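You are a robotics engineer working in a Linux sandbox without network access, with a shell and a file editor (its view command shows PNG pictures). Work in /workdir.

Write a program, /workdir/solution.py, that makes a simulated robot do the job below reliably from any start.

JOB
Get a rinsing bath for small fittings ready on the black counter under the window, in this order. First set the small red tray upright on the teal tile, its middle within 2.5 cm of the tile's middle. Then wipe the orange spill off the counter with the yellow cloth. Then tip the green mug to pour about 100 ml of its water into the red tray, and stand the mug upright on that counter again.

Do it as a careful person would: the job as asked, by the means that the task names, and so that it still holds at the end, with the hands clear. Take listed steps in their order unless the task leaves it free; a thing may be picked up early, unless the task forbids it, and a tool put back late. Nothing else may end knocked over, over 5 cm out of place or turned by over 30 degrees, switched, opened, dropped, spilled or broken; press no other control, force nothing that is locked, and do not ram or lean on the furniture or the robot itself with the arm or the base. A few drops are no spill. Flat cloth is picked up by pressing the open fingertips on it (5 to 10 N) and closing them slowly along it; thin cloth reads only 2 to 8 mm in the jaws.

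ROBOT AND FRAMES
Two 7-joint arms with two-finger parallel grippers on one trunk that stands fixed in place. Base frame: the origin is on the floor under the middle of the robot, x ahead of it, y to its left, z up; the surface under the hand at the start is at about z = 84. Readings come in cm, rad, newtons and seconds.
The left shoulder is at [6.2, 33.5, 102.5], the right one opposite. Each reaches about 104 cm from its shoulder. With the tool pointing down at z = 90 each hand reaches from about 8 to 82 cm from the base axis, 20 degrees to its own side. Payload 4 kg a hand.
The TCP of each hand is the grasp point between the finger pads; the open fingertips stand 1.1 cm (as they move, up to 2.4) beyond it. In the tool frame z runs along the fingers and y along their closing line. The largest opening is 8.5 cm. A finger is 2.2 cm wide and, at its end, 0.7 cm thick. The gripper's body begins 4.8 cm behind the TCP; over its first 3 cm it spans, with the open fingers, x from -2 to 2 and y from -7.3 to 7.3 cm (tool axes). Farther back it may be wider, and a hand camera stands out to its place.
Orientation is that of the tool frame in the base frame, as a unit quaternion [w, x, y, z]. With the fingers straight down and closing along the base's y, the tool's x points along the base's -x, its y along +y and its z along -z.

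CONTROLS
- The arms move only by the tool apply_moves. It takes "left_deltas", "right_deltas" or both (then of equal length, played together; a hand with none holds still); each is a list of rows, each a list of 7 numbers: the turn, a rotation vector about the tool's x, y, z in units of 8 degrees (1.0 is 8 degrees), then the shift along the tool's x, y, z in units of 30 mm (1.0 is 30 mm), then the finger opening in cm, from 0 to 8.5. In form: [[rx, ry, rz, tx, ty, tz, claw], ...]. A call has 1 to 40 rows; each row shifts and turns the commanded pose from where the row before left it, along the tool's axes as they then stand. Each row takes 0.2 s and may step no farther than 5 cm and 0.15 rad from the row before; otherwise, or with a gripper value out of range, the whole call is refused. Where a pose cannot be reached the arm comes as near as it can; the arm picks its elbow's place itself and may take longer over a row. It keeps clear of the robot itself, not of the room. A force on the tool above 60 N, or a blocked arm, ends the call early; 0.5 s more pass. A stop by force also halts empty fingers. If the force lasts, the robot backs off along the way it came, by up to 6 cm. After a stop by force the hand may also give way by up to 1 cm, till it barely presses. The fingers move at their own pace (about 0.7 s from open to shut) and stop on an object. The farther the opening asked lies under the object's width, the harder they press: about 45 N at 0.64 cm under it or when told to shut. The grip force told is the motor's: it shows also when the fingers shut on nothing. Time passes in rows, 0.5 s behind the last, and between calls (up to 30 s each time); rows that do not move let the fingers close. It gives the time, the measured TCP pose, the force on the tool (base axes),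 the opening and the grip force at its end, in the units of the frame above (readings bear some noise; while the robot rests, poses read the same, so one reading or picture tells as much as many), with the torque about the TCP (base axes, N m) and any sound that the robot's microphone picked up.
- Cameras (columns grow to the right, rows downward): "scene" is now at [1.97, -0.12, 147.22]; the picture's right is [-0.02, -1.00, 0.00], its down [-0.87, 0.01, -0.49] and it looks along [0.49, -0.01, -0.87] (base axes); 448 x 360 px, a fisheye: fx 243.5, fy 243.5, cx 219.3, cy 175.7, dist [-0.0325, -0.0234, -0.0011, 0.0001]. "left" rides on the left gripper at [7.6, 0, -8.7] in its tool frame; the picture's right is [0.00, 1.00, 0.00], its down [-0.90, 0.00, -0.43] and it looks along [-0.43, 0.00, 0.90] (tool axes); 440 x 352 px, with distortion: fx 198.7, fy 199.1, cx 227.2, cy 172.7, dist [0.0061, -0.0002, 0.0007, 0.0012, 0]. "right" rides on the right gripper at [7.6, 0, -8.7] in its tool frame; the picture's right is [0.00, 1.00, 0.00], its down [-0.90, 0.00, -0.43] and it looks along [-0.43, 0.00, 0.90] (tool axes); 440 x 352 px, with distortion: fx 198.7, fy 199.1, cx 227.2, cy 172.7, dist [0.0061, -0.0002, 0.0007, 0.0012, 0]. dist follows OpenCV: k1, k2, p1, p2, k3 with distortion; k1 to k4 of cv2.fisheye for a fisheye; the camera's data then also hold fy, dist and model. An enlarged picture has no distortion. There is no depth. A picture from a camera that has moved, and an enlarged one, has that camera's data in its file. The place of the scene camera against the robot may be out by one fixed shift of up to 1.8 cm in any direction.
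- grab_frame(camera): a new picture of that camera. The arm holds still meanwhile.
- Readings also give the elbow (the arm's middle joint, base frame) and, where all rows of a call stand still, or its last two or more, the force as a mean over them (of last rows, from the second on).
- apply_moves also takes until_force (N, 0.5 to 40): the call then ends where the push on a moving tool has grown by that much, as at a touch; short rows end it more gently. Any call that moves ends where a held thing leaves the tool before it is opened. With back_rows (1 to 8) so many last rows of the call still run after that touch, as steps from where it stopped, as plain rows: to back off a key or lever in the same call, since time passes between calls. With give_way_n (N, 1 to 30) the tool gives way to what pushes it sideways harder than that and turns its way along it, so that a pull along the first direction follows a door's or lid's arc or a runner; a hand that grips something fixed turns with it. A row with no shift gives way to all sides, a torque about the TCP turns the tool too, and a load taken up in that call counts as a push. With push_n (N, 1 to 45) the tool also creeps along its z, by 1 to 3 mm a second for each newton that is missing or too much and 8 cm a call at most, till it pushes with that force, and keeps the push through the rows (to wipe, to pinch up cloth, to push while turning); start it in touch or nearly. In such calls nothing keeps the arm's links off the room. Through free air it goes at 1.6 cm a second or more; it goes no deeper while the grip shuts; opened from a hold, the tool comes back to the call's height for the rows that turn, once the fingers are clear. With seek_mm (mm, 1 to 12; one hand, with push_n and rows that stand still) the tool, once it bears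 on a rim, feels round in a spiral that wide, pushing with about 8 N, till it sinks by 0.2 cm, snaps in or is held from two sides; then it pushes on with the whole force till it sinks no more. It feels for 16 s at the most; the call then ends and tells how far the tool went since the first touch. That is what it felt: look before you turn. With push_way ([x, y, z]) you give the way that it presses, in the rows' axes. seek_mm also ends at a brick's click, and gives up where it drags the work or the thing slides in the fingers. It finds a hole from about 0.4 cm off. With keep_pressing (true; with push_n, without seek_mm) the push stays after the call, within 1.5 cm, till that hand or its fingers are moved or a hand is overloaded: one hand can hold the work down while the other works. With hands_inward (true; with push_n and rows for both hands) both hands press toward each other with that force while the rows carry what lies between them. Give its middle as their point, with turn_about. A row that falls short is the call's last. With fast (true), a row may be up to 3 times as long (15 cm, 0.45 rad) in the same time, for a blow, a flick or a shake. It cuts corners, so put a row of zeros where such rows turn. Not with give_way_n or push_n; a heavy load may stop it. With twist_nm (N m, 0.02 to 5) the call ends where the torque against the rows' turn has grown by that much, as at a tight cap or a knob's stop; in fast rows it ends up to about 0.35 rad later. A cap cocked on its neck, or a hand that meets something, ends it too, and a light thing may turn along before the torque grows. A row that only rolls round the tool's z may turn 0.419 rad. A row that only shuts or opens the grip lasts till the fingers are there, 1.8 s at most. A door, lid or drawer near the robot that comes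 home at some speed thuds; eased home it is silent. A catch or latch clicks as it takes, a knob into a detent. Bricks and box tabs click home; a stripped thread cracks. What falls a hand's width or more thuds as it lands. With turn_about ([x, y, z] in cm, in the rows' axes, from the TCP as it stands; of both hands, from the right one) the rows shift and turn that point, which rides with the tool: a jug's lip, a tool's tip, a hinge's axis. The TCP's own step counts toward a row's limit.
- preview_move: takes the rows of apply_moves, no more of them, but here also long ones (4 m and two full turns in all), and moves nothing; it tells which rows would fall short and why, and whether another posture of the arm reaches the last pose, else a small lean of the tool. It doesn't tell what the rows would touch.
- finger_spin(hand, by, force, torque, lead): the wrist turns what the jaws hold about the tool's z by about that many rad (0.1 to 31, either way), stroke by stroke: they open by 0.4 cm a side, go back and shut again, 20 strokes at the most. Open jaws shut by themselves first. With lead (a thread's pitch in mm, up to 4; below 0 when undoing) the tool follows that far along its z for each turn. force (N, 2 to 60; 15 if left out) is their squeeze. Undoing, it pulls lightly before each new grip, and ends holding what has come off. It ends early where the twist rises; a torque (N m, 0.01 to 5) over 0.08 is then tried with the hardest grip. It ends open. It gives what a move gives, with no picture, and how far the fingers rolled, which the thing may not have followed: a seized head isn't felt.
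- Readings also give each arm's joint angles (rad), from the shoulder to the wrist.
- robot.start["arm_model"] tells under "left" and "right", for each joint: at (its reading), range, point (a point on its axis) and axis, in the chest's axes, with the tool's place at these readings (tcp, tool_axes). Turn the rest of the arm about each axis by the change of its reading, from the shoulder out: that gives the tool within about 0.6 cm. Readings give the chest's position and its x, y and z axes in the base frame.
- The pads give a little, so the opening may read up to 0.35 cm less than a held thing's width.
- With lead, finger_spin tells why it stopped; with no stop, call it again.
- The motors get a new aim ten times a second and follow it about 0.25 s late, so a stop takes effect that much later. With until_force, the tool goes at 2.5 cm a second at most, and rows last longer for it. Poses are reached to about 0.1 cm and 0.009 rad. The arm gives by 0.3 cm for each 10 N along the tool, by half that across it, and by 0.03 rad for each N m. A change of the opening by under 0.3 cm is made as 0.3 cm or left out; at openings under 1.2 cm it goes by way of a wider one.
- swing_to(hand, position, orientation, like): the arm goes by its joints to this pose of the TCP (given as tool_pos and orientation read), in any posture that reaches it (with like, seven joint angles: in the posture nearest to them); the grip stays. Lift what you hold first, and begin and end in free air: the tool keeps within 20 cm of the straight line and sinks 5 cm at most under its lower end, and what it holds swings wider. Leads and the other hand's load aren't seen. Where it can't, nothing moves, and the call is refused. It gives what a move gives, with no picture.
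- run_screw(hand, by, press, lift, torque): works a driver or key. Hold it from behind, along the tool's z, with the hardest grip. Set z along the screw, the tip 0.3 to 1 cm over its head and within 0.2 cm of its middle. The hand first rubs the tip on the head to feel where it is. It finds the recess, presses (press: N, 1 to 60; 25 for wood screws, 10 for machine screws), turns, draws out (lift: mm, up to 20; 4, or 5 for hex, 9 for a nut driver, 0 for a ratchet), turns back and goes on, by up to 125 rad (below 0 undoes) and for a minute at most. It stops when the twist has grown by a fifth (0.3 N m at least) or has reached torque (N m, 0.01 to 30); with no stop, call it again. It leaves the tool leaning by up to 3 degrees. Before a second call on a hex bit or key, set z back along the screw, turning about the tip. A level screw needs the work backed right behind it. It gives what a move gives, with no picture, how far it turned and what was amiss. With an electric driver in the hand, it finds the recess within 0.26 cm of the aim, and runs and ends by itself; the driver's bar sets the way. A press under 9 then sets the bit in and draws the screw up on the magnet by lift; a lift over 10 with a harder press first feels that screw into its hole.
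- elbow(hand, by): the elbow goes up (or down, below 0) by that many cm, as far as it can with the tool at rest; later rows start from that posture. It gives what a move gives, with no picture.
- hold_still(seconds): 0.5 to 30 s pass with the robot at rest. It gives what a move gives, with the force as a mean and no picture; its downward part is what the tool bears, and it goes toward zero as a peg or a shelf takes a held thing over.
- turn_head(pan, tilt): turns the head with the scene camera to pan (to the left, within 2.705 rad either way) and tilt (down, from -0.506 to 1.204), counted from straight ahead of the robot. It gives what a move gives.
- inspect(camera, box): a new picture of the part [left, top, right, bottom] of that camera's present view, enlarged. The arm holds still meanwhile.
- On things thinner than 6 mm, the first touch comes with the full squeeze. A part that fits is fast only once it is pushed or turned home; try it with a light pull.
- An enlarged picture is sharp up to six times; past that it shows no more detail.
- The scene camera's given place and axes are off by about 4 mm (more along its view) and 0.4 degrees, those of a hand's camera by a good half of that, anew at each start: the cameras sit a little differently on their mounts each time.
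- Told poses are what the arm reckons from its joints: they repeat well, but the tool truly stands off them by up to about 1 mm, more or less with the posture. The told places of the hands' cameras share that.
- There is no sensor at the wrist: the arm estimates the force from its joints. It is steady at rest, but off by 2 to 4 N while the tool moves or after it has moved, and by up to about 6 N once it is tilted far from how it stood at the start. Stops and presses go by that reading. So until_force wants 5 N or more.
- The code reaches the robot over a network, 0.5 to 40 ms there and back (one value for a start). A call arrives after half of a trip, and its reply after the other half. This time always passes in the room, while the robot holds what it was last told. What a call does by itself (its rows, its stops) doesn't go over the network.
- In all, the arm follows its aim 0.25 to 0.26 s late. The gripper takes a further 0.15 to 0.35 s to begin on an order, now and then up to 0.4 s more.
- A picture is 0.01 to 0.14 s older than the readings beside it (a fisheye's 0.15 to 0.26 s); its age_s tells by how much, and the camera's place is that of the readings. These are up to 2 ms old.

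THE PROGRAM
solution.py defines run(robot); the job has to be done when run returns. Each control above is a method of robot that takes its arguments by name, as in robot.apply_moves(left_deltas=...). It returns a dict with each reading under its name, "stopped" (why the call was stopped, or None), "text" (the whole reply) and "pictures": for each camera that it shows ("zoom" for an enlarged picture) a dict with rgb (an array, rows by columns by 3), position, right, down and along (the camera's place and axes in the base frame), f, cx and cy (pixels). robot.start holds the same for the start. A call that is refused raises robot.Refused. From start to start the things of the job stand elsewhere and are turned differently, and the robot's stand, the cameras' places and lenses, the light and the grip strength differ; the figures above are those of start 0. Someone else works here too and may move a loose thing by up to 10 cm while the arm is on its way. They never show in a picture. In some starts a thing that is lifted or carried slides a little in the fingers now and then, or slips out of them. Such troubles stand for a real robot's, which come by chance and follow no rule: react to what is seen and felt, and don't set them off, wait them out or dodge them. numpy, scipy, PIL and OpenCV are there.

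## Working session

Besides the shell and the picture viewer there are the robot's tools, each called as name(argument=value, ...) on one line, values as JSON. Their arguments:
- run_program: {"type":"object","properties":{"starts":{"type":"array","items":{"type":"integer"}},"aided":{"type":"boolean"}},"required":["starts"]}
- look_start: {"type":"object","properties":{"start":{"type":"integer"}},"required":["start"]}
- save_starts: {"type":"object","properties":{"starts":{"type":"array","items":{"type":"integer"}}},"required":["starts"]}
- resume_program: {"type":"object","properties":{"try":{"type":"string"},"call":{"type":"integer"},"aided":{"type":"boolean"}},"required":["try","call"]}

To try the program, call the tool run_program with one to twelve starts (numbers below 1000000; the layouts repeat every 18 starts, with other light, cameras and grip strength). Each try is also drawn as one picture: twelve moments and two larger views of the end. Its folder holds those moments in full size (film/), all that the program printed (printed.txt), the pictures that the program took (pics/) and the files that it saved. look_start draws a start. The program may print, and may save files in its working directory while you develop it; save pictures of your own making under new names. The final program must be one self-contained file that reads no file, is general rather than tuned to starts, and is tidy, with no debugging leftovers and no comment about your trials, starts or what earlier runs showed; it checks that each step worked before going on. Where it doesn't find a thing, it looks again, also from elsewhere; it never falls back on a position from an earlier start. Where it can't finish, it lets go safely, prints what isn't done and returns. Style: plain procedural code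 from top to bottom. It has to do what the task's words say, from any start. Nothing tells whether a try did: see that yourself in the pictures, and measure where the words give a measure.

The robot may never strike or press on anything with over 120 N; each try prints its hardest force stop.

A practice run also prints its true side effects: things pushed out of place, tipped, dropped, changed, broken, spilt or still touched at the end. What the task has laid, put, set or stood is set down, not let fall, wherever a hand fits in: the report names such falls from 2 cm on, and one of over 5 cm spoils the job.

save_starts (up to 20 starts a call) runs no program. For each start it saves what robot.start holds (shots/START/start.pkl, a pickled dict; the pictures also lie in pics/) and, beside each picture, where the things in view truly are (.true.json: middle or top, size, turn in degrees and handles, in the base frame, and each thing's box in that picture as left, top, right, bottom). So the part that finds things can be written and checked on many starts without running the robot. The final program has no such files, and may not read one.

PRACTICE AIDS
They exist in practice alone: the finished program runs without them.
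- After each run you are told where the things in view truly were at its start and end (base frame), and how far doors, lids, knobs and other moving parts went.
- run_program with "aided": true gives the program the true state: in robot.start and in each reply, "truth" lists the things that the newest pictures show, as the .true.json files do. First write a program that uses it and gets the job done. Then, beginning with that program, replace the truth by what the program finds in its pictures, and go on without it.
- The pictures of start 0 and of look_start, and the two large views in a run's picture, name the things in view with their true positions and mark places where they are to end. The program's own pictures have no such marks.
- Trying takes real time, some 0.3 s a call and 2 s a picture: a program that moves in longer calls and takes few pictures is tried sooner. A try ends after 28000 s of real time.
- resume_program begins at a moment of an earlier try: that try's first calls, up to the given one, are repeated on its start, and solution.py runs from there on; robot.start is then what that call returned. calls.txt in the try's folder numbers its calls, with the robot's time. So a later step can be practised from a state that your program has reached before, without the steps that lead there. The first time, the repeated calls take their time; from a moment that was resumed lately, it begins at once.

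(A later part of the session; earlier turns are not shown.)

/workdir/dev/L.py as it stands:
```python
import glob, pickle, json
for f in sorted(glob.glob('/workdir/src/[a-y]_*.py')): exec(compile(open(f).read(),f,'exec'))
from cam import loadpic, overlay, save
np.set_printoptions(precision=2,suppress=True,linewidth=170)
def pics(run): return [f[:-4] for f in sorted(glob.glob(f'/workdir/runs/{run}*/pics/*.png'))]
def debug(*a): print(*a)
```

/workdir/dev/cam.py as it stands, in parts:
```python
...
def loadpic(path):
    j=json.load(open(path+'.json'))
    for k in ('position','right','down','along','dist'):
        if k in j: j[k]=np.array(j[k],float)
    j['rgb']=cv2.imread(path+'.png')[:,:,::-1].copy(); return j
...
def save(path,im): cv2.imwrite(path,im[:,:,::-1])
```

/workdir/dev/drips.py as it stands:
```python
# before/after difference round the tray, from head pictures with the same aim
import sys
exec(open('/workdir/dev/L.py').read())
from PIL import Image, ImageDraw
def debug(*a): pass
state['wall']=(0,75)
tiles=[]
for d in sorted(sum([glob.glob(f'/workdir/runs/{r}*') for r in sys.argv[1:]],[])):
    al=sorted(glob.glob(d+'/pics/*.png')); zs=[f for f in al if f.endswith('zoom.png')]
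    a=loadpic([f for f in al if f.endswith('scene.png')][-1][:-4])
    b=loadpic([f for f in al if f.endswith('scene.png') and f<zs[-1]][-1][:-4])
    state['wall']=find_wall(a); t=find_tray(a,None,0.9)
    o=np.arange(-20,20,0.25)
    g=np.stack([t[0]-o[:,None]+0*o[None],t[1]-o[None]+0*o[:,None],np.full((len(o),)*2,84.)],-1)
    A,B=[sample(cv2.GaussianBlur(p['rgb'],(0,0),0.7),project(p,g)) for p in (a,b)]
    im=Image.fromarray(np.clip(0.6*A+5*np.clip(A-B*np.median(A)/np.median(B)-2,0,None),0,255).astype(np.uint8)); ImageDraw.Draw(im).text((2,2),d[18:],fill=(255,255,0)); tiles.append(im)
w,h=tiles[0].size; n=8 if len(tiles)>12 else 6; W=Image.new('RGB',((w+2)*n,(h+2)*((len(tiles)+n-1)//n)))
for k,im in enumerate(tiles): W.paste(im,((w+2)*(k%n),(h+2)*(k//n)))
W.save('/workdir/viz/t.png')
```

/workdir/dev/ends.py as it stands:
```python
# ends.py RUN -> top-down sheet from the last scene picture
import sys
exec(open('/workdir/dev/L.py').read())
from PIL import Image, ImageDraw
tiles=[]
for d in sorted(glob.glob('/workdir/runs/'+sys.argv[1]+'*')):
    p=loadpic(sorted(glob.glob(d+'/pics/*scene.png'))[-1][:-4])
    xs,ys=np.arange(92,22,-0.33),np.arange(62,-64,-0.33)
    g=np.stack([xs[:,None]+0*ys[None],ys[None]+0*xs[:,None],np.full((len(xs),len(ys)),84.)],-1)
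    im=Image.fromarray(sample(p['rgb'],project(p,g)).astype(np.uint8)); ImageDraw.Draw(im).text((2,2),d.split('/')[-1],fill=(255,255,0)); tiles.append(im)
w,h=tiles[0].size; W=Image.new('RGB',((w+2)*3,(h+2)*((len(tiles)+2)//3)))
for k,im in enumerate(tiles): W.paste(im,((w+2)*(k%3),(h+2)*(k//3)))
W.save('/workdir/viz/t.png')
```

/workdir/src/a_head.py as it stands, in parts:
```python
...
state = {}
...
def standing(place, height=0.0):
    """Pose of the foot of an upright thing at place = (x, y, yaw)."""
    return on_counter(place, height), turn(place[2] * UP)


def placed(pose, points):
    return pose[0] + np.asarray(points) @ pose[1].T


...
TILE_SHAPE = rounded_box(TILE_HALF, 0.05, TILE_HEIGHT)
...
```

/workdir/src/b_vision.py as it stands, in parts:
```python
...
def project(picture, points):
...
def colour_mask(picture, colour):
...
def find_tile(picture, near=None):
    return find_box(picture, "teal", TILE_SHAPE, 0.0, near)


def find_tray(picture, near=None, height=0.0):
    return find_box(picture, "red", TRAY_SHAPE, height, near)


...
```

run_program(starts=[371,389,370,373,365,366,360,361,363,369,374,377])

```text
start 371: the program ran to its end; ended at 252 s after 185 calls; force stops 0; side effects: none; picture: runs/020_start371/film.png
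truly, at the start (base frame, cm): tag tray middle [74.8, -35.7, 85.7], turned -90.0 degrees; wall tile middle [37.5, 7.2, 84.4], turned -128.0 degrees; polishing cloth middle [50.1, 49.9, 84.1], its own corners [[36.8, 63.5, 84.1], [36.4, 37.5, 84.1], [62.7, 36.7, 84.1], [63.1, 62.8, 84.1]], 100% lying open; mug middle [57.6, 2.6, 90.0], turned -162.0 degrees; window counter top [53.0, 0.0, 84.0], turned -90.0 degrees; counter cloth middle [50.1, -50.1, 84.1], its own corners [[36.8, -36.5, 84.1], [36.4, -62.5, 84.1], [62.7, -63.3, 84.1], [63.0, -37.2, 84.1]], 100% lying open
truly, at the end (base frame, cm): tag tray middle [37.5, 7.5, 86.6], turned -60.0 degrees; wall tile middle [37.5, 7.2, 84.4], turned -128.0 degrees; polishing cloth middle [48.2, 49.9, 84.7], its own corners [[31.3, 54.5, 84.2], [38.8, 44.7, 84.0], [61.4, 43.5, 84.1], [55.7, 64.2, 84.1]], 70% lying open; mug middle [57.6, 2.9, 90.0], turned -153.0 degrees; window counter top [53.0, 0.0, 84.0], turned -90.0 degrees; counter cloth middle [50.1, -50.1, 84.1], its own corners [[36.8, -36.5, 84.1], [36.4, -62.5, 84.1], [62.7, -63.3, 84.1], [63.0, -37.2, 84.1]], 100% lying open
Done: tray 0.3 cm off the tile's middle, spill wiped, 103 ml poured.

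start 389: the program ran to its end; ended at 223 s after 166 calls; force stops 0; side effects: none; picture: runs/020_start389/film.png
truly, at the start (base frame, cm): tag tray middle [74.8, -35.7, 85.7], turned -90.0 degrees; wall tile middle [37.5, 7.2, 84.4], turned -128.0 degrees; polishing cloth middle [50.1, 49.9, 84.1], its own corners [[36.8, 63.5, 84.1], [36.4, 37.5, 84.1], [62.7, 36.7, 84.1], [63.1, 62.8, 84.1]], 100% lying open; mug middle [57.6, 2.6, 90.0], turned -162.0 degrees; window counter top [53.0, 0.0, 84.0], turned -90.0 degrees; counter cloth middle [50.1, -50.1, 84.1], its own corners [[36.8, -36.5, 84.1], [36.4, -62.5, 84.1], [62.7, -63.3, 84.1], [63.0, -37.2, 84.1]], 100% lying open
truly, at the end (base frame, cm): tag tray middle [37.8, 7.1, 86.6], turned -60.0 degrees; wall tile middle [37.5, 7.2, 84.4], turned -128.0 degrees; polishing cloth middle [49.7, 48.2, 84.7], its own corners [[32.4, 50.7, 84.1], [43.9, 42.5, 84.0], [63.6, 41.4, 84.1], [56.0, 60.8, 84.1]], 62% lying open; mug middle [58.0, 2.7, 90.0], turned -159.0 degrees; window counter top [53.0, 0.0, 84.0], turned -90.0 degrees; counter cloth middle [50.1, -50.1, 84.1], its own corners [[36.8, -36.5, 84.1], [36.4, -62.5, 84.1], [62.7, -63.3, 84.1], [63.0, -37.2, 84.1]], 100% lying open
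truly, parts that move: third window base cupboard door turns from 0 (shut) to 92 (open) degrees: 0 at the start, 0 to 0 on the way, 0 at the end
Done: tray 0.4 cm off the tile's middle, spill wiped, 95 ml poured.

start 370: the program ran to its end; ended at 233 s after 163 calls; force stops 0; side effects: none; picture: runs/020_start370/film.png
truly, at the start (base frame, cm): tag tray middle [80.6, -33.7, 85.7], turned -90.0 degrees; wall tile middle [63.4, -8.5, 84.4], turned 95.0 degrees; polishing cloth middle [60.1, 24.9, 84.1], its own corners [[46.8, 38.5, 84.1], [46.4, 12.5, 84.1], [72.7, 11.7, 84.1], [73.1, 37.8, 84.1]], 100% lying open; mug middle [83.9, 21.5, 90.0], turned -174.0 degrees; window counter top [63.0, -25.0, 84.0], turned -90.0 degrees
truly, at the end (base frame, cm): tag tray middle [64.3, -9.2, 86.6], turned -73.0 degrees; wall tile middle [63.4, -8.5, 84.4], turned 95.0 degrees; polishing cloth middle [59.2, 25.6, 84.5], its own corners [[43.9, 35.6, 84.1], [49.3, 14.4, 84.1], [68.3, 20.2, 84.3], [70.1, 36.1, 84.1]], 75% lying open; mug middle [49.0, 2.3, 90.0], turned -177.0 degrees; window counter top [63.0, -25.0, 84.0], turned -90.0 degrees; counter cloth middle [60.1, -75.2, 84.1], its own corners [[46.8, -61.5, 84.1], [46.4, -87.5, 84.1], [72.7, -88.3, 84.1], [73.0, -62.2, 84.1]], 100% lying open
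Done: tray 1.4 cm off the tile's middle, spill wiped, 99 ml poured.

start 373: the program ran to its end; ended at 217 s after 162 calls; force stops 0; side effects: none; picture: runs/020_start373/film.png
truly, at the start (base frame, cm): tag tray middle [70.8, -46.3, 85.7], turned -90.0 degrees; wall tile middle [50.0, -29.3, 84.4], turned -160.0 degrees; polishing cloth middle [65.1, 19.8, 84.1], its own corners [[51.8, 33.5, 84.1], [51.4, 7.5, 84.1], [77.7, 6.7, 84.1], [78.1, 32.8, 84.1]], 100% lying open; mug middle [92.5, -37.2, 90.0], turned 94.0 degrees; window counter top [68.0, -30.0, 84.0], turned -90.0 degrees
truly, at the end (base frame, cm): tag tray middle [50.1, -29.0, 86.6], turned -105.0 degrees; wall tile middle [50.0, -29.3, 84.4], turned -160.0 degrees; polishing cloth middle [64.7, 19.6, 84.3], its own corners [[48.2, 28.7, 84.1], [58.7, 12.3, 84.0], [78.0, 7.5, 84.1], [74.1, 33.2, 84.1]], 81% lying open; mug middle [56.4, -9.4, 90.0], turned 152.0 degrees; window counter top [68.0, -30.0, 84.0], turned -90.0 degrees
Done: tray 1.3 cm off the tile's middle, spill wiped, 98 ml poured.

start 365: the program ran to its end; ended at 228 s after 171 calls; force stops 0; side effects: none; picture: runs/020_start365/film.png
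truly, at the start (base frame, cm): tag tray middle [61.6, -55.8, 85.7], turned -90.0 degrees; wall tile middle [56.1, -32.7, 84.4], turned 41.0 degrees; polishing cloth middle [70.1, 19.8, 84.1], its own corners [[56.8, 33.5, 84.1], [56.4, 7.5, 84.1], [82.7, 6.7, 84.1], [83.1, 32.8, 84.1]], 100% lying open; mug middle [96.4, -12.9, 90.0], turned 145.0 degrees; window counter top [73.0, -30.0, 84.0], turned -90.0 degrees
truly, at the end (base frame, cm): tag tray middle [56.1, -32.7, 86.6], turned -105.0 degrees; wall tile middle [56.1, -32.7, 84.4], turned 41.0 degrees; polishing cloth middle [69.9, 19.9, 84.5], its own corners [[53.1, 26.6, 85.1], [60.8, 16.0, 84.0], [82.6, 8.2, 84.1], [78.4, 32.9, 84.1]], 72% lying open; mug middle [59.3, -10.2, 90.0], turned 148.0 degrees; window counter top [73.0, -30.0, 84.0], turned -90.0 degrees
truly, parts that move: third window base cupboard door turns from 0 (shut) to 92 (open) degrees: 0 at the start, 0 to 0 on the way, 0 at the end
Done: tray 0.1 cm off the tile's middle, spill wiped, 93 ml poured.

start 366: the program ran to its end; ended at 233 s after 169 calls; force stops 0; side effects: none; picture: runs/020_start366/film.png
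truly, at the start (base frame, cm): tag tray middle [84.6, -25.8, 85.7], turned -90.0 degrees; wall tile middle [41.8, -37.4, 84.4], turned -119.0 degrees; polishing cloth middle [60.1, 29.9, 84.1], its own corners [[46.8, 43.5, 84.1], [46.4, 17.5, 84.1], [72.7, 16.8, 84.1], [73.1, 42.8, 84.1]], 100% lying open; mug middle [51.1, -10.2, 90.0], turned 61.0 degrees; window counter top [63.0, -20.0, 84.0], turned -90.0 degrees
truly, at the end (base frame, cm): tag tray middle [41.8, -37.3, 86.6], turned -120.0 degrees; wall tile middle [41.8, -37.4, 84.4], turned -119.0 degrees; polishing cloth middle [59.8, 29.7, 84.6], its own corners [[42.9, 32.8, 84.1], [59.1, 19.1, 84.0], [73.4, 29.0, 84.1], [66.9, 43.1, 84.1]], 64% lying open; mug middle [58.1, -21.5, 90.0], turned 14.0 degrees; window counter top [63.0, -20.0, 84.0], turned -90.0 degrees; counter cloth middle [60.1, -70.1, 84.1], its own corners [[46.8, -56.5, 84.1], [46.4, -82.5, 84.1], [72.7, -83.2, 84.1], [73.0, -57.2, 84.1]], 100% lying open
Done: tray 0.1 cm off the tile's middle, spill wiped, 106 ml poured.

start 360: the program ran to its end; ended at 224 s after 158 calls; force stops 0; side effects: none; picture: runs/020_start360/film.png
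truly, at the start (base frame, cm): tag tray middle [71.0, -39.8, 85.7], turned -90.0 degrees; wall tile middle [55.0, -20.1, 84.4], turned 170.0 degrees; polishing cloth middle [70.1, 24.9, 84.1], its own corners [[56.8, 38.5, 84.1], [56.4, 12.5, 84.1], [82.7, 11.8, 84.1], [83.1, 37.8, 84.1]], 100% lying open; mug middle [97.2, -0.2, 90.0], turned -40.0 degrees; window counter top [73.0, -25.0, 84.0], turned -90.0 degrees
truly, at the end (base frame, cm): tag tray middle [55.1, -20.3, 86.6], turned -60.0 degrees; wall tile middle [55.0, -20.1, 84.4], turned 170.0 degrees; polishing cloth middle [69.8, 24.5, 84.5], its own corners [[58.7, 37.3, 84.1], [60.9, 19.8, 84.0], [78.8, 11.4, 84.1], [79.7, 36.0, 84.1]], 69% lying open; mug middle [52.3, 0.5, 90.0], turned -16.0 degrees; window counter top [73.0, -25.0, 84.0], turned -90.0 degrees
truly, parts that move: third window base cupboard door turns from 0 (shut) to 92 (open) degrees: 0 at the start, 0 to 0 on the way, 0 at the end
Done: tray 0.3 cm off the tile's middle, spill wiped, 96 ml poured.

start 361: the program ran to its end; ended at 254 s after 187 calls; force stops 0; side effects: none; picture: runs/020_start361/film.png
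truly, at the start (base frame, cm): tag tray middle [74.2, -42.3, 85.7], turned -90.0 degrees; wall tile middle [45.6, -19.0, 84.4], turned 123.0 degrees; polishing cloth middle [60.1, 29.9, 84.1], its own corners [[46.8, 43.5, 84.1], [46.4, 17.5, 84.1], [72.7, 16.7, 84.1], [73.1, 42.8, 84.1]], 100% lying open; mug middle [85.5, 0.9, 90.0], turned 130.0 degrees; window counter top [63.0, -20.0, 84.0], turned -90.0 degrees
truly, at the end (base frame, cm): tag tray middle [45.6, -19.0, 86.6], turned -60.0 degrees; wall tile middle [45.6, -19.0, 84.4], turned 123.0 degrees; polishing cloth middle [60.0, 29.1, 84.6], its own corners [[45.7, 39.8, 84.1], [55.9, 19.6, 84.0], [65.6, 16.8, 84.1], [72.1, 39.8, 84.1]], 74% lying open; mug middle [52.7, 2.1, 90.0], turned 154.0 degrees; window counter top [63.0, -20.0, 84.0], turned -90.0 degrees; counter cloth middle [60.1, -70.2, 84.1], its own corners [[46.8, -56.5, 84.1], [46.4, -82.5, 84.1], [72.7, -83.3, 84.1], [73.0, -57.2, 84.1]], 100% lying open
Done: tray 0.1 cm off the tile's middle, spill wiped, 103 ml poured.

start 363: the program ran to its end; ended at 188 s after 140 calls; force stops 0; side effects: none; picture: runs/020_start363/film.png
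truly, at the start (base frame, cm): tag tray middle [75.6, -34.4, 85.7], turned -90.0 degrees; wall tile middle [34.9, -31.8, 84.4], turned 136.0 degrees; polishing cloth middle [50.1, 39.9, 84.1], its own corners [[36.8, 53.5, 84.1], [36.4, 27.5, 84.1], [62.7, 26.7, 84.1], [63.1, 52.8, 84.1]], 100% lying open; mug middle [68.5, 1.5, 90.0], turned 50.0 degrees; window counter top [53.0, -10.0, 84.0], turned -90.0 degrees
truly, at the end (base frame, cm): tag tray middle [35.0, -32.0, 86.6], turned -60.0 degrees; wall tile middle [34.9, -31.8, 84.4], turned 136.0 degrees; polishing cloth middle [49.5, 39.7, 84.7], its own corners [[35.0, 49.5, 84.1], [43.3, 31.2, 84.0], [53.4, 27.7, 84.1], [61.2, 50.0, 84.1]], 68% lying open; mug middle [46.5, -17.9, 90.0], turned 37.0 degrees; window counter top [53.0, -10.0, 84.0], turned -90.0 degrees; counter cloth middle [50.1, -60.1, 84.1], its own corners [[36.8, -46.5, 84.1], [36.4, -72.5, 84.1], [62.7, -73.3, 84.1], [63.0, -47.2, 84.1]], 100% lying open
truly, parts that move: third window base cupboard door turns from 0 (shut) to 92 (open) degrees: 0 at the start, 0 to 0 on the way, 0 at the end
Done: tray 0.3 cm off the tile's middle, spill wiped, 95 ml poured.

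start 369: the program ran to its end; ended at 196 s after 144 calls; force stops 0; side effects: none; picture: runs/020_start369/film.png
truly, at the start (base frame, cm): tag tray middle [82.1, -28.4, 85.7], turned -90.0 degrees; wall tile middle [49.3, -48.2, 84.4], turned 131.0 degrees; polishing cloth middle [60.1, 24.9, 84.1], its own corners [[46.8, 38.5, 84.1], [46.4, 12.5, 84.1], [72.7, 11.8, 84.1], [73.1, 37.8, 84.1]], 100% lying open; mug middle [80.6, -14.0, 90.0], turned -9.0 degrees; window counter top [63.0, -25.0, 84.0], turned -90.0 degrees
truly, at the end (base frame, cm): tag tray middle [49.6, -48.3, 86.6], turned -90.0 degrees; wall tile middle [49.3, -48.2, 84.4], turned 131.0 degrees; polishing cloth middle [60.9, 25.4, 84.4], its own corners [[45.8, 34.4, 84.1], [52.2, 18.2, 84.1], [72.0, 13.3, 84.1], [72.0, 36.3, 84.1]], 73% lying open; mug middle [66.5, -31.8, 90.0], turned -24.0 degrees; window counter top [63.0, -25.0, 84.0], turned -90.0 degrees; counter cloth middle [60.1, -75.1, 84.1], its own corners [[46.8, -61.5, 84.1], [46.4, -87.5, 84.1], [72.7, -88.2, 84.1], [73.0, -62.2, 84.1]], 100% lying open
Done: tray 0.3 cm off the tile's middle, spill wiped, 93 ml poured.

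start 374: the program ran to its end; ended at 278 s after 183 calls; force stops 0; side effects: none; picture: runs/020_start374/film.png
truly, at the start (base frame, cm): tag tray middle [88.4, -23.3, 85.7], turned -90.0 degrees; wall tile middle [67.4, -19.6, 84.4], turned 129.0 degrees; polishing cloth middle [65.1, 24.8, 84.1], its own corners [[51.8, 38.5, 84.1], [51.4, 12.5, 84.1], [77.7, 11.7, 84.1], [78.1, 37.8, 84.1]], 100% lying open; mug middle [91.1, 12.0, 90.0], turned -24.0 degrees; window counter top [68.0, -25.0, 84.0], turned -90.0 degrees
truly, at the end (base frame, cm): tag tray middle [67.5, -19.4, 86.6], turned -75.0 degrees; wall tile middle [67.4, -19.6, 84.4], turned 129.0 degrees; polishing cloth middle [65.8, 24.6, 84.8], its own corners [[51.9, 33.9, 84.1], [57.9, 20.1, 84.1], [69.1, 15.1, 84.0], [77.3, 31.8, 84.1]], 51% lying open; mug middle [51.9, -2.8, 90.0], turned 0.0 degrees; window counter top [68.0, -25.0, 84.0], turned -90.0 degrees
Done: tray 0.4 cm off the tile's middle, spill wiped, 96 ml poured.

start 377: the program ran to its end; ended at 234 s after 170 calls; force stops 0; side effects: none; picture: runs/020_start377/film.png
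truly, at the start (base frame, cm): tag tray middle [76.8, -43.2, 85.7], turned -90.0 degrees; wall tile middle [57.2, -35.8, 84.4], turned 133.0 degrees; polishing cloth middle [65.1, 29.8, 84.1], its own corners [[51.8, 43.5, 84.1], [51.4, 17.5, 84.1], [77.7, 16.7, 84.1], [78.1, 42.8, 84.1]], 100% lying open; mug middle [69.7, -2.0, 90.0], turned -44.0 degrees; window counter top [68.0, -20.0, 84.0], turned -90.0 degrees
truly, at the end (base frame, cm): tag tray middle [57.5, -35.7, 86.6], turned -75.0 degrees; wall tile middle [57.2, -35.8, 84.4], turned 133.0 degrees; polishing cloth middle [64.2, 29.5, 84.5], its own corners [[47.2, 35.3, 84.1], [59.6, 21.4, 84.0], [77.1, 20.5, 84.1], [72.3, 43.1, 84.1]], 70% lying open; mug middle [60.7, -17.3, 90.0], turned -14.0 degrees
Done: tray 0.3 cm off the tile's middle, spill wiped, 99 ml poured.
```

```bash
cd /workdir/dev; python3 story.py 020; python3 drips.py 020; cp ../viz/t.png ../viz/d.png; python3 ends.py 020; python3 - <<'E'
exec(open('L.py').read())
from PIL import Image
state['wall']=(0,101.5)
f=sorted(glob.glob('/workdir/runs/020_start373/pics/*right.png'))[-1]; p=loadpic(f[:-4])
t=find_tile(p,np.array([50,-29.3,0.35])); print(t,find_tray(p,t,0.9))
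im=np.ascontiguousarray(p['rgb']).copy(); m=colour_mask(p,'teal')
cv2.drawContours(im,cv2.findContours(m,cv2.RETR_EXTERNAL,cv2.CHAIN_APPROX_NONE)[0],-1,(255,255,0),1)
cv2.polylines(im,[cv2.convexHull(project(p,placed(standing(t),TILE_SHAPE)).astype(np.int32))],True,(255,0,255),1)
a=Image.open('/workdir/viz/t.png'); a=a.resize((a.width*3//4,a.height*3//4)); b=Image.open('/workdir/viz/d.png'); b=b.resize((b.width*8//9,b.height*8//9))
W=Image.new('RGB',(a.width+440,a.height+b.height)); W.paste(a,(0,0)); W.paste(b,(0,a.height)); W.paste(Image.fromarray(im),(a.width,0)); W.save('/workdir/viz/t.png')
E
```

```text
020_start360 ..zT3z....[14m 44s]......(7).......W.(12)(12)(12)(12)(12)(12)(9)(13)..W(8)(8)
020_start361 ..zT3z....[14m 43s]......(9)(9)(9)(9)(9)..W(7)(13)(13)(13)(13)(13)(13)(10)(14)..W..(7)(7)
020_start363 ..zT3z....[14m 45s]......W.(8)(8)(8)(8)(8)(8)(8)(8).(9)..W..
020_start365 ..zT..zT3z....[14m 43s]......(7)(7)(7)(7)(7)(7)..W.(11)(11)(11)(12)(12)(9)(12)..W..
020_start366 ...zT3z......(10)(10)(10)(10).[14m 43s]......W(7)(12)(12)(13)(12)(12)(10)(13)..W..
020_start369 ...zT3z....[14m 48s]......W.(8)(8)(8)(8)(8)(8)(8)(8).(8)..W(7)(7)
020_start370 ..zT3z.....[14m 44s]......(11)(11)(11)(11)(11)(11)..W.(12)(12)(12)(13)(13)(10)(13)..W..
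020_start371 (7)..zT(7)..zT(7)...z.3z(7)(7)..[14m 41s].......W(7)(15)(15)(15)(14)(14)(12)(15)..W..
020_start373 ...zT3z....[14m 42s]......(7)(7)(7)(7)(7)(7)(7)..W(7)(14)(14)(14)(15)(14)(12)(15)..W(7)(7)
020_start374 ..zT3z....[14m 49s]...[9m 26s]......(7)(7)(7)(7)(7)(7)..W.(10)(10)(10)(10)(10)(10)(7)(11)..W..
020_start377 ..zT3z......(10)(10)(10)(10)..[14m 46s]..(8)(8)..W(7)(14)(14)(14)(14)(14)(11)(14)..W(8)(8)
020_start389 (7)..zTTT4z(7)(7)..[14m 40s]...........W(9)(19)(19)(19)(19)(19)(16)(19)..W..
[ 50.41 -30.05   0.48] [ 50.3  -28.79   1.33]
```

View /workdir/viz/t.png

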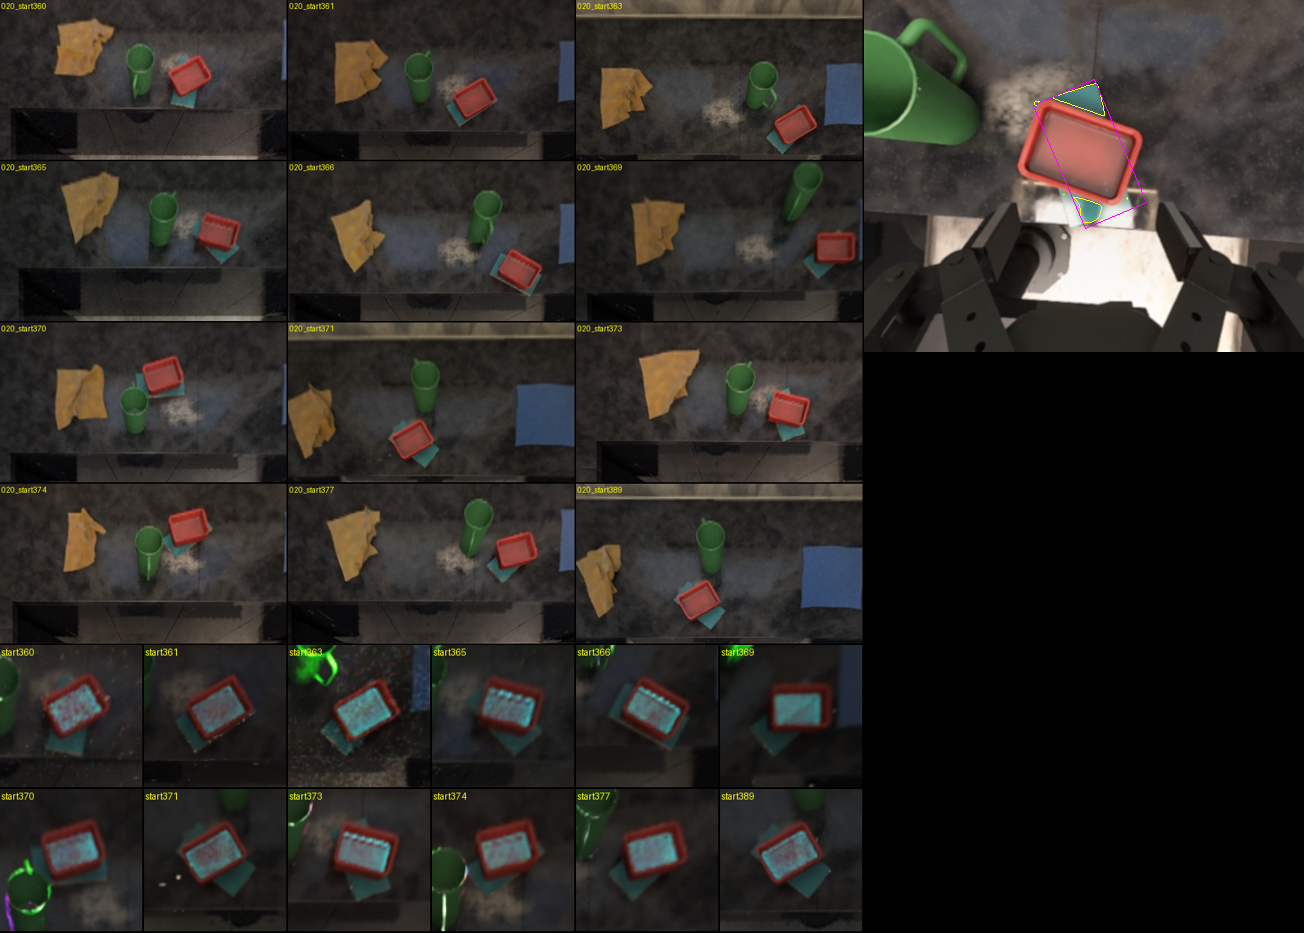

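run_program(starts=[542,544,547,548,552,555,556])

```text
start 542: the program ran to its end; ended at 262 s after 187 calls; force stops 0; side effects: none; picture: runs/021_start542/film.png
truly, at the start (base frame, cm): tag tray middle [82.8, -24.9, 85.7], turned -90.0 degrees; wall tile middle [65.1, -25.0, 84.4], turned 73.0 degrees; polishing cloth middle [70.1, 24.8, 84.1], its own corners [[56.8, 38.5, 84.1], [56.4, 12.5, 84.1], [82.7, 11.7, 84.1], [83.1, 37.8, 84.1]], 100% lying open; mug middle [77.7, 2.7, 90.0], turned 32.0 degrees; window counter top [73.0, -25.0, 84.0], turned -90.0 degrees
truly, at the end (base frame, cm): tag tray middle [65.0, -25.1, 86.6], turned -90.0 degrees; wall tile middle [65.1, -25.0, 84.4], turned 73.0 degrees; polishing cloth middle [70.0, 24.9, 84.8], its own corners [[54.7, 32.3, 84.1], [61.5, 18.7, 84.1], [77.0, 13.8, 84.1], [80.4, 37.7, 84.1]], 69% lying open; mug middle [55.8, -7.0, 90.0], turned 39.0 degrees; window counter top [73.0, -25.0, 84.0], turned -90.0 degrees
truly, parts that move: third window base cupboard door turns from 0 (shut) to 92 (open) degrees: 0 at the start, 0 to 0 on the way, 0 at the end
Done: tray 0.1 cm off the tile's middle, spill wiped, 89 ml poured.

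start 544: the program ran to its end; ended at 269 s after 205 calls; force stops 0; side effects: none; picture: runs/021_start544/film.png
truly, at the start (base frame, cm): tag tray middle [80.1, -35.2, 85.7], turned -90.0 degrees; wall tile middle [36.7, -31.8, 84.4], turned -176.0 degrees; polishing cloth middle [55.1, 44.9, 84.1], its own corners [[41.8, 58.5, 84.1], [41.4, 32.5, 84.1], [67.7, 31.8, 84.1], [68.1, 57.8, 84.1]], 100% lying open; mug middle [62.9, 5.7, 90.0], turned 146.0 degrees; window counter top [58.0, -5.0, 84.0], turned -90.0 degrees
truly, at the end (base frame, cm): tag tray middle [36.8, -31.4, 86.6], turned -105.0 degrees; wall tile middle [36.7, -31.8, 84.4], turned -176.0 degrees; polishing cloth middle [54.3, 44.6, 84.8], its own corners [[38.1, 48.7, 84.9], [50.7, 36.8, 85.3], [68.6, 44.9, 84.1], [58.0, 57.4, 84.1]], 56% lying open; mug middle [50.7, -14.0, 90.0], turned 138.0 degrees; window counter top [58.0, -5.0, 84.0], turned -90.0 degrees; counter cloth middle [55.1, -55.1, 84.1], its own corners [[41.8, -41.5, 84.1], [41.4, -67.5, 84.1], [67.7, -68.2, 84.1], [68.0, -42.2, 84.1]], 100% lying open
Done: tray 0.3 cm off the tile's middle, spill wiped, 95 ml poured.

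start 547: the program ran to its end; ended at 276 s after 222 calls; force stops 0; side effects: none; picture: runs/021_start547/film.png
truly, at the start (base frame, cm): tag tray middle [87.7, -45.0, 85.7], turned -90.0 degrees; wall tile middle [46.1, -33.3, 84.4], turned -21.0 degrees; polishing cloth middle [60.1, 29.9, 84.1], its own corners [[46.8, 43.5, 84.1], [46.4, 17.5, 84.1], [72.7, 16.7, 84.1], [73.1, 42.8, 84.1]], 100% lying open; mug middle [83.1, -10.9, 90.0], turned 137.0 degrees; window counter top [63.0, -20.0, 84.0], turned -90.0 degrees
truly, at the end (base frame, cm): tag tray middle [46.1, -33.6, 86.6], turned -60.0 degrees; wall tile middle [46.1, -33.3, 84.4], turned -21.0 degrees; polishing cloth middle [59.8, 30.0, 84.6], its own corners [[43.3, 36.9, 84.1], [53.3, 21.5, 84.0], [72.4, 21.0, 84.1], [68.9, 42.9, 84.1]], 71% lying open; mug middle [59.0, -26.1, 90.0], turned 151.0 degrees; window counter top [63.0, -20.0, 84.0], turned -90.0 degrees; counter cloth middle [60.1, -70.2, 84.1], its own corners [[46.8, -56.5, 84.1], [46.4, -82.5, 84.1], [72.7, -83.3, 84.1], [73.0, -57.2, 84.1]], 100% lying open
truly, parts that move: third window base cupboard door turns from 0 (shut) to 92 (open) degrees: 0 at the start, 0 to 0 on the way, 0 at the end
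Done: tray 0.4 cm off the tile's middle, spill wiped, 92 ml poured.

start 548: the program ran to its end; ended at 245 s after 170 calls; force stops 0; side effects: none; picture: runs/021_start548/film.png
truly, at the start (base frame, cm): tag tray middle [74.9, -46.1, 85.7], turned -90.0 degrees; wall tile middle [58.0, -29.2, 84.4], turned 175.0 degrees; polishing cloth middle [60.1, 24.9, 84.1], its own corners [[46.8, 38.5, 84.1], [46.4, 12.5, 84.1], [72.7, 11.7, 84.1], [73.1, 37.8, 84.1]], 100% lying open; mug middle [65.2, -5.7, 90.0], turned 156.0 degrees; window counter top [63.0, -25.0, 84.0], turned -90.0 degrees
truly, at the end (base frame, cm): tag tray middle [58.2, -29.2, 86.6], turned -74.0 degrees; wall tile middle [58.0, -29.2, 84.4], turned 175.0 degrees; polishing cloth middle [60.3, 24.3, 84.8], its own corners [[44.8, 31.2, 84.1], [55.7, 13.0, 84.0], [68.2, 27.2, 84.1], [70.3, 37.2, 84.1]], 69% lying open; mug middle [71.1, -15.9, 90.0], turned 155.0 degrees; window counter top [63.0, -25.0, 84.0], turned -90.0 degrees; counter cloth middle [60.1, -75.2, 84.1], its own corners [[46.8, -61.5, 84.1], [46.4, -87.5, 84.1], [72.7, -88.3, 84.1], [73.0, -62.2, 84.1]], 100% lying open
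Done: tray 0.2 cm off the tile's middle, spill wiped, 103 ml poured.

start 552: the program ran to its end; ended at 238 s after 170 calls; force stops 0; side effects: none; picture: runs/021_start552/film.png
truly, at the start (base frame, cm): tag tray middle [78.3, -14.4, 85.7], turned -90.0 degrees; wall tile middle [43.9, -34.1, 84.4], turned 49.0 degrees; polishing cloth middle [60.1, 29.9, 84.1], its own corners [[46.8, 43.5, 84.1], [46.4, 17.5, 84.1], [72.7, 16.7, 84.1], [73.1, 42.8, 84.1]], 100% lying open; mug middle [80.3, 4.6, 90.0], turned 117.0 degrees; window counter top [63.0, -20.0, 84.0], turned -90.0 degrees
truly, at the end (base frame, cm): tag tray middle [44.0, -34.3, 86.6], turned -75.0 degrees; wall tile middle [43.9, -34.1, 84.4], turned 49.0 degrees; polishing cloth middle [59.6, 30.0, 84.5], its own corners [[42.8, 37.6, 84.1], [55.1, 19.7, 84.0], [70.7, 19.2, 84.1], [68.4, 43.2, 84.1]], 74% lying open; mug middle [61.8, -16.2, 90.0], turned 152.0 degrees; window counter top [63.0, -20.0, 84.0], turned -90.0 degrees; counter cloth middle [60.1, -70.2, 84.1], its own corners [[46.8, -56.5, 84.1], [46.4, -82.5, 84.1], [72.7, -83.3, 84.1], [73.0, -57.2, 84.1]], 100% lying open
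Done: tray 0.3 cm off the tile's middle, spill wiped, 92 ml poured.

start 555: the program ran to its end; ended at 205 s after 146 calls; force stops 0; side effects: none; picture: runs/021_start555/film.png
truly, at the start (base frame, cm): tag tray middle [76.4, -39.9, 85.7], turned -90.0 degrees; wall tile middle [54.1, -51.9, 84.4], turned -113.0 degrees; polishing cloth middle [60.1, 19.9, 84.1], its own corners [[46.8, 33.5, 84.1], [46.4, 7.5, 84.1], [72.7, 6.7, 84.1], [73.1, 32.8, 84.1]], 100% lying open; mug middle [73.2, -11.6, 90.0], turned -59.0 degrees; window counter top [63.0, -30.0, 84.0], turned -90.0 degrees
truly, at the end (base frame, cm): tag tray middle [54.3, -51.4, 86.6], turned -90.0 degrees; wall tile middle [54.1, -51.9, 84.4], turned -113.0 degrees; polishing cloth middle [59.3, 20.3, 84.6], its own corners [[44.6, 30.3, 84.1], [51.8, 14.1, 84.0], [64.4, 7.6, 84.1], [70.7, 31.5, 84.1]], 72% lying open; mug middle [63.9, -30.4, 90.0], turned -47.0 degrees; window counter top [63.0, -30.0, 84.0], turned -90.0 degrees
Done: tray 1.0 cm off the tile's middle, spill wiped, 93 ml poured.

start 556: the program ran to its end; ended at 238 s after 176 calls; force stops 0; side effects: none; picture: runs/021_start556/film.png
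truly, at the start (base frame, cm): tag tray middle [69.1, -3.4, 85.7], turned -90.0 degrees; wall tile middle [70.3, -32.9, 84.4], turned -114.0 degrees; polishing cloth middle [65.1, 29.8, 84.1], its own corners [[51.8, 43.5, 84.1], [51.4, 17.5, 84.1], [77.7, 16.7, 84.1], [78.1, 42.8, 84.1]], 100% lying open; mug middle [88.9, -3.8, 90.0], turned 44.0 degrees; window counter top [68.0, -20.0, 84.0], turned -90.0 degrees
truly, at the end (base frame, cm): tag tray middle [70.3, -33.0, 86.6], turned -90.0 degrees; wall tile middle [70.3, -32.9, 84.4], turned -114.0 degrees; polishing cloth middle [63.3, 28.7, 84.5], its own corners [[46.5, 35.8, 84.1], [59.9, 19.1, 84.0], [74.7, 20.0, 84.1], [72.0, 42.0, 84.1]], 73% lying open; mug middle [58.8, -17.3, 90.0], turned 15.0 degrees
truly, parts that move: third window base cupboard door turns from 0 (shut) to 92 (open) degrees: 0 at the start, 0 to 0 on the way, 0 at the end
Done: tray 0.1 cm off the tile's middle, spill wiped, 97 ml poured.
```

```bash
cmp /workdir/solution.py /workdir/dev/final_v2.py && echo same; cd /workdir/dev; python3 story.py 021; python3 story.py 020; python3 ends.py 021; cp /workdir/viz/t.png /workdir/viz/ends021.png; python3 drips.py 021; cp /workdir/viz/t.png /workdir/viz/drips021.png
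```

```text
same
021_start542 ..zT3z......(7)(7)(7)..[14m 44s]......(8)(8)(8)(8)(8)..W.(10)(10)(10)(10)(10)(8)(12)..W..
021_start544 ..zT..zT...zT3z.....[14m 48s].....[9m 25s]......W.(11)(11)(11)(11)(11)(11)(11)(11)(9)(12)..W..
021_start547 ..zT3z....[14m 40s]......(8)(8)(8)(8)(8)..W.(13)(10)....W.(13)(12)....W.(13)(12)(13)(13)(12)(10)(12)..W..
021_start548 ...zT3z......(11)(11)(12)(11)..[14m 48s]......W.(11)(11)(11)(11)(11)(8)(12)..W..
021_start552 .(7).zT3z.....[14m 45s]......(9)(9)(9)(9)(9)..W(7)(13)(13)(13)(13)(13)(13)(11)(13)..W..
021_start555 ...zT3z.....[14m 41s]......W.(10)(10)(10)(10)(10)(10)(10)(8)(11)..W..
021_start556 ...zT3z....[14m 46s]......(7)(7)(7)(7)(7)..W.(10)(10)(10)(10)(10)(10)(8)(11)..W...
020_start360 ..zT3z....[14m 44s]......(7).......W.(12)(12)(12)(12)(12)(12)(9)(13)..W(8)(8)
020_start361 ..zT3z....[14m 43s]......(9)(9)(9)(9)(9)..W(7)(13)(13)(13)(13)(13)(13)(10)(14)..W..(7)(7)
020_start363 ..zT3z....[14m 45s]......W.(8)(8)(8)(8)(8)(8)(8)(8).(9)..W..
020_start365 ..zT..zT3z....[14m 43s]......(7)(7)(7)(7)(7)(7)..W.(11)(11)(11)(12)(12)(9)(12)..W..
020_start366 ...zT3z......(10)(10)(10)(10).[14m 43s]......W(7)(12)(12)(13)(12)(12)(10)(13)..W..
020_start369 ...zT3z....[14m 48s]......W.(8)(8)(8)(8)(8)(8)(8)(8).(8)..W(7)(7)
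020_start370 ..zT3z.....[14m 44s]......(11)(11)(11)(11)(11)(11)..W.(12)(12)(12)(13)(13)(10)(13)..W..
020_start371 (7)..zT(7)..zT(7)...z.3z(7)(7)..[14m 41s].......W(7)(15)(15)(15)(14)(14)(12)(15)..W..
020_start373 ...zT3z....[14m 42s]......(7)(7)(7)(7)(7)(7)(7)..W(7)(14)(14)(14)(15)(14)(12)(15)..W(7)(7)
020_start374 ..zT3z....[14m 49s]...[9m 26s]......(7)(7)(7)(7)(7)(7)..W.(10)(10)(10)(10)(10)(10)(7)(11)..W..
020_start377 ..zT3z......(10)(10)(10)(10)..[14m 46s]..(8)(8)..W(7)(14)(14)(14)(14)(14)(11)(14)..W(8)(8)
020_start389 (7)..zTTT4z(7)(7)..[14m 40s]...........W(9)(19)(19)(19)(19)(19)(16)(19)..W..
```

```bash
cd /workdir/dev; cat story.py; ls /workdir; ls /workdir/tries 2>/dev/null | tail -30
```

```text
# compact story of a try from its calls and pictures
import sys
exec(open('/workdir/dev/L.py').read())
for d in sorted(sum([glob.glob(f'/workdir/runs/{r}*') for r in sys.argv[1:]],[])):
    calls=[l.split() for l in open(d+'/calls.txt') if l[0].isdigit()]
    fs=iter(f for f in sorted(glob.glob(d+'/pics/*.png')) if not f.split('/')[-1].startswith('000'))
    out=''; last=0; moves=0; base=None
    for c in calls:
        t=float(c[1])
        if c[3]=='apply_moves':
            moves+=1
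        if c[3] in('grab_frame','inspect'):
            f=next(fs); p=loadpic(f[:-4]); cam=f.split('_')[-1][:-4]
            if cam=='zoom': tag='z' if p['position'][2]>140 else 'W'
            elif cam=='scene': tag=''
            else:
                ax=Rotation.from_matrix(np.column_stack([-0.9*p['down']-0.43*p['along'],p['right'],-0.43*p['down']+0.9*p['along']])).as_matrix()
                tcp=p['position']-ax@CAMERA_IN_TOOL; g=colour_mask(p,'green').mean(); r=colour_mask(p,'red').mean()
                v=np.asarray(p['rgb'])[270:340,205:250].mean(); shut=colour_mask(p,'green')[300:350,215:240].mean()<0.3 and g>0.06
                if tcp[2]<95 and r>0.04 and g<0.06: tag='T'
                elif g>0.065: tag='(%d)'%round(g*100)
                else: tag='.'
                if tag=='.' and moves>=8 and t-last>20: tag='[%dm %ds].'%(moves,t-last)
            if tag: out+=(str(moves) if tag=='z' and moves else '')+tag; moves=0; last=t
    print(d[14:],out)
__pycache__
dev
pics
runs
shots
solution.py
src
start0
viz
```

View /workdir/viz/ends021.png

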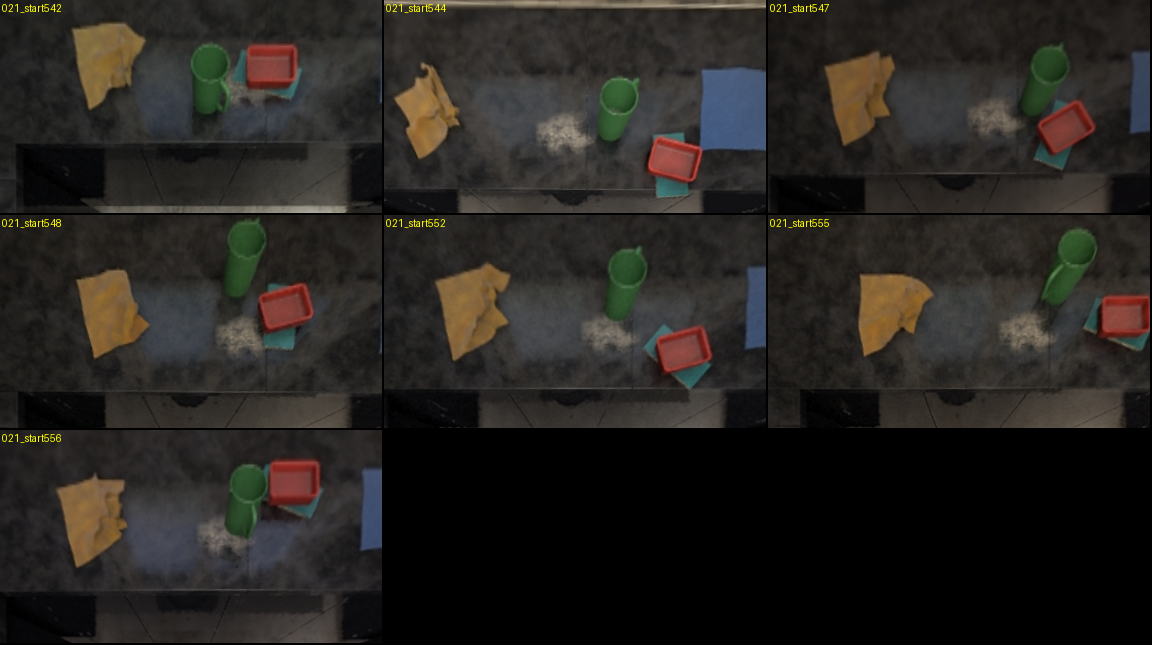

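View /workdir/viz/drips021.png

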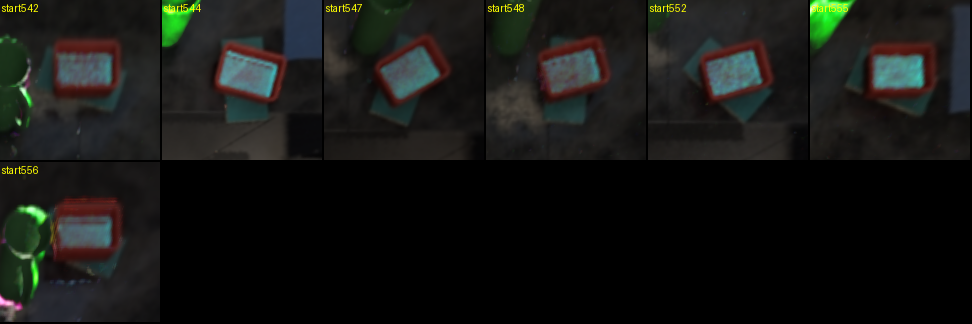

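```bash
cd /workdir/runs; for d in 021*; do echo "== $d"; ls $d; cat $d/printed.txt; done; for d in 020_start365 020_start371 020_start374 020_start389 020_start361; do echo "== $d"; cat $d/printed.txt; done
```

```text
== 021_start542
calls.txt
film
film.png
pics
printed.txt
solution.py
Done: tray 0.1 cm off the tile's middle, spill wiped, 89 ml poured.
== 021_start544
calls.txt
film
film.png
pics
printed.txt
solution.py
Done: tray 0.3 cm off the tile's middle, spill wiped, 95 ml poured.
== 021_start547
calls.txt
film
film.png
pics
printed.txt
solution.py
Done: tray 0.4 cm off the tile's middle, spill wiped, 92 ml poured.
== 021_start548
calls.txt
film
film.png
pics
printed.txt
solution.py
Done: tray 0.2 cm off the tile's middle, spill wiped, 103 ml poured.
== 021_start552
calls.txt
film
film.png
pics
printed.txt
solution.py
Done: tray 0.3 cm off the tile's middle, spill wiped, 92 ml poured.
== 021_start555
calls.txt
film
film.png
pics
printed.txt
solution.py
Done: tray 1.0 cm off the tile's middle, spill wiped, 93 ml poured.
== 021_start556
calls.txt
film
film.png
pics
printed.txt
solution.py
Done: tray 0.1 cm off the tile's middle, spill wiped, 97 ml poured.
== 020_start365
Done: tray 0.1 cm off the tile's middle, spill wiped, 93 ml poured.
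== 020_start371
Done: tray 0.3 cm off the tile's middle, spill wiped, 103 ml poured.
== 020_start374
Done: tray 0.4 cm off the tile's middle, spill wiped, 96 ml poured.
== 020_start389
Done: tray 0.4 cm off the tile's middle, spill wiped, 95 ml poured.
== 020_start361
Done: tray 0.1 cm off the tile's middle, spill wiped, 103 ml poured.
```

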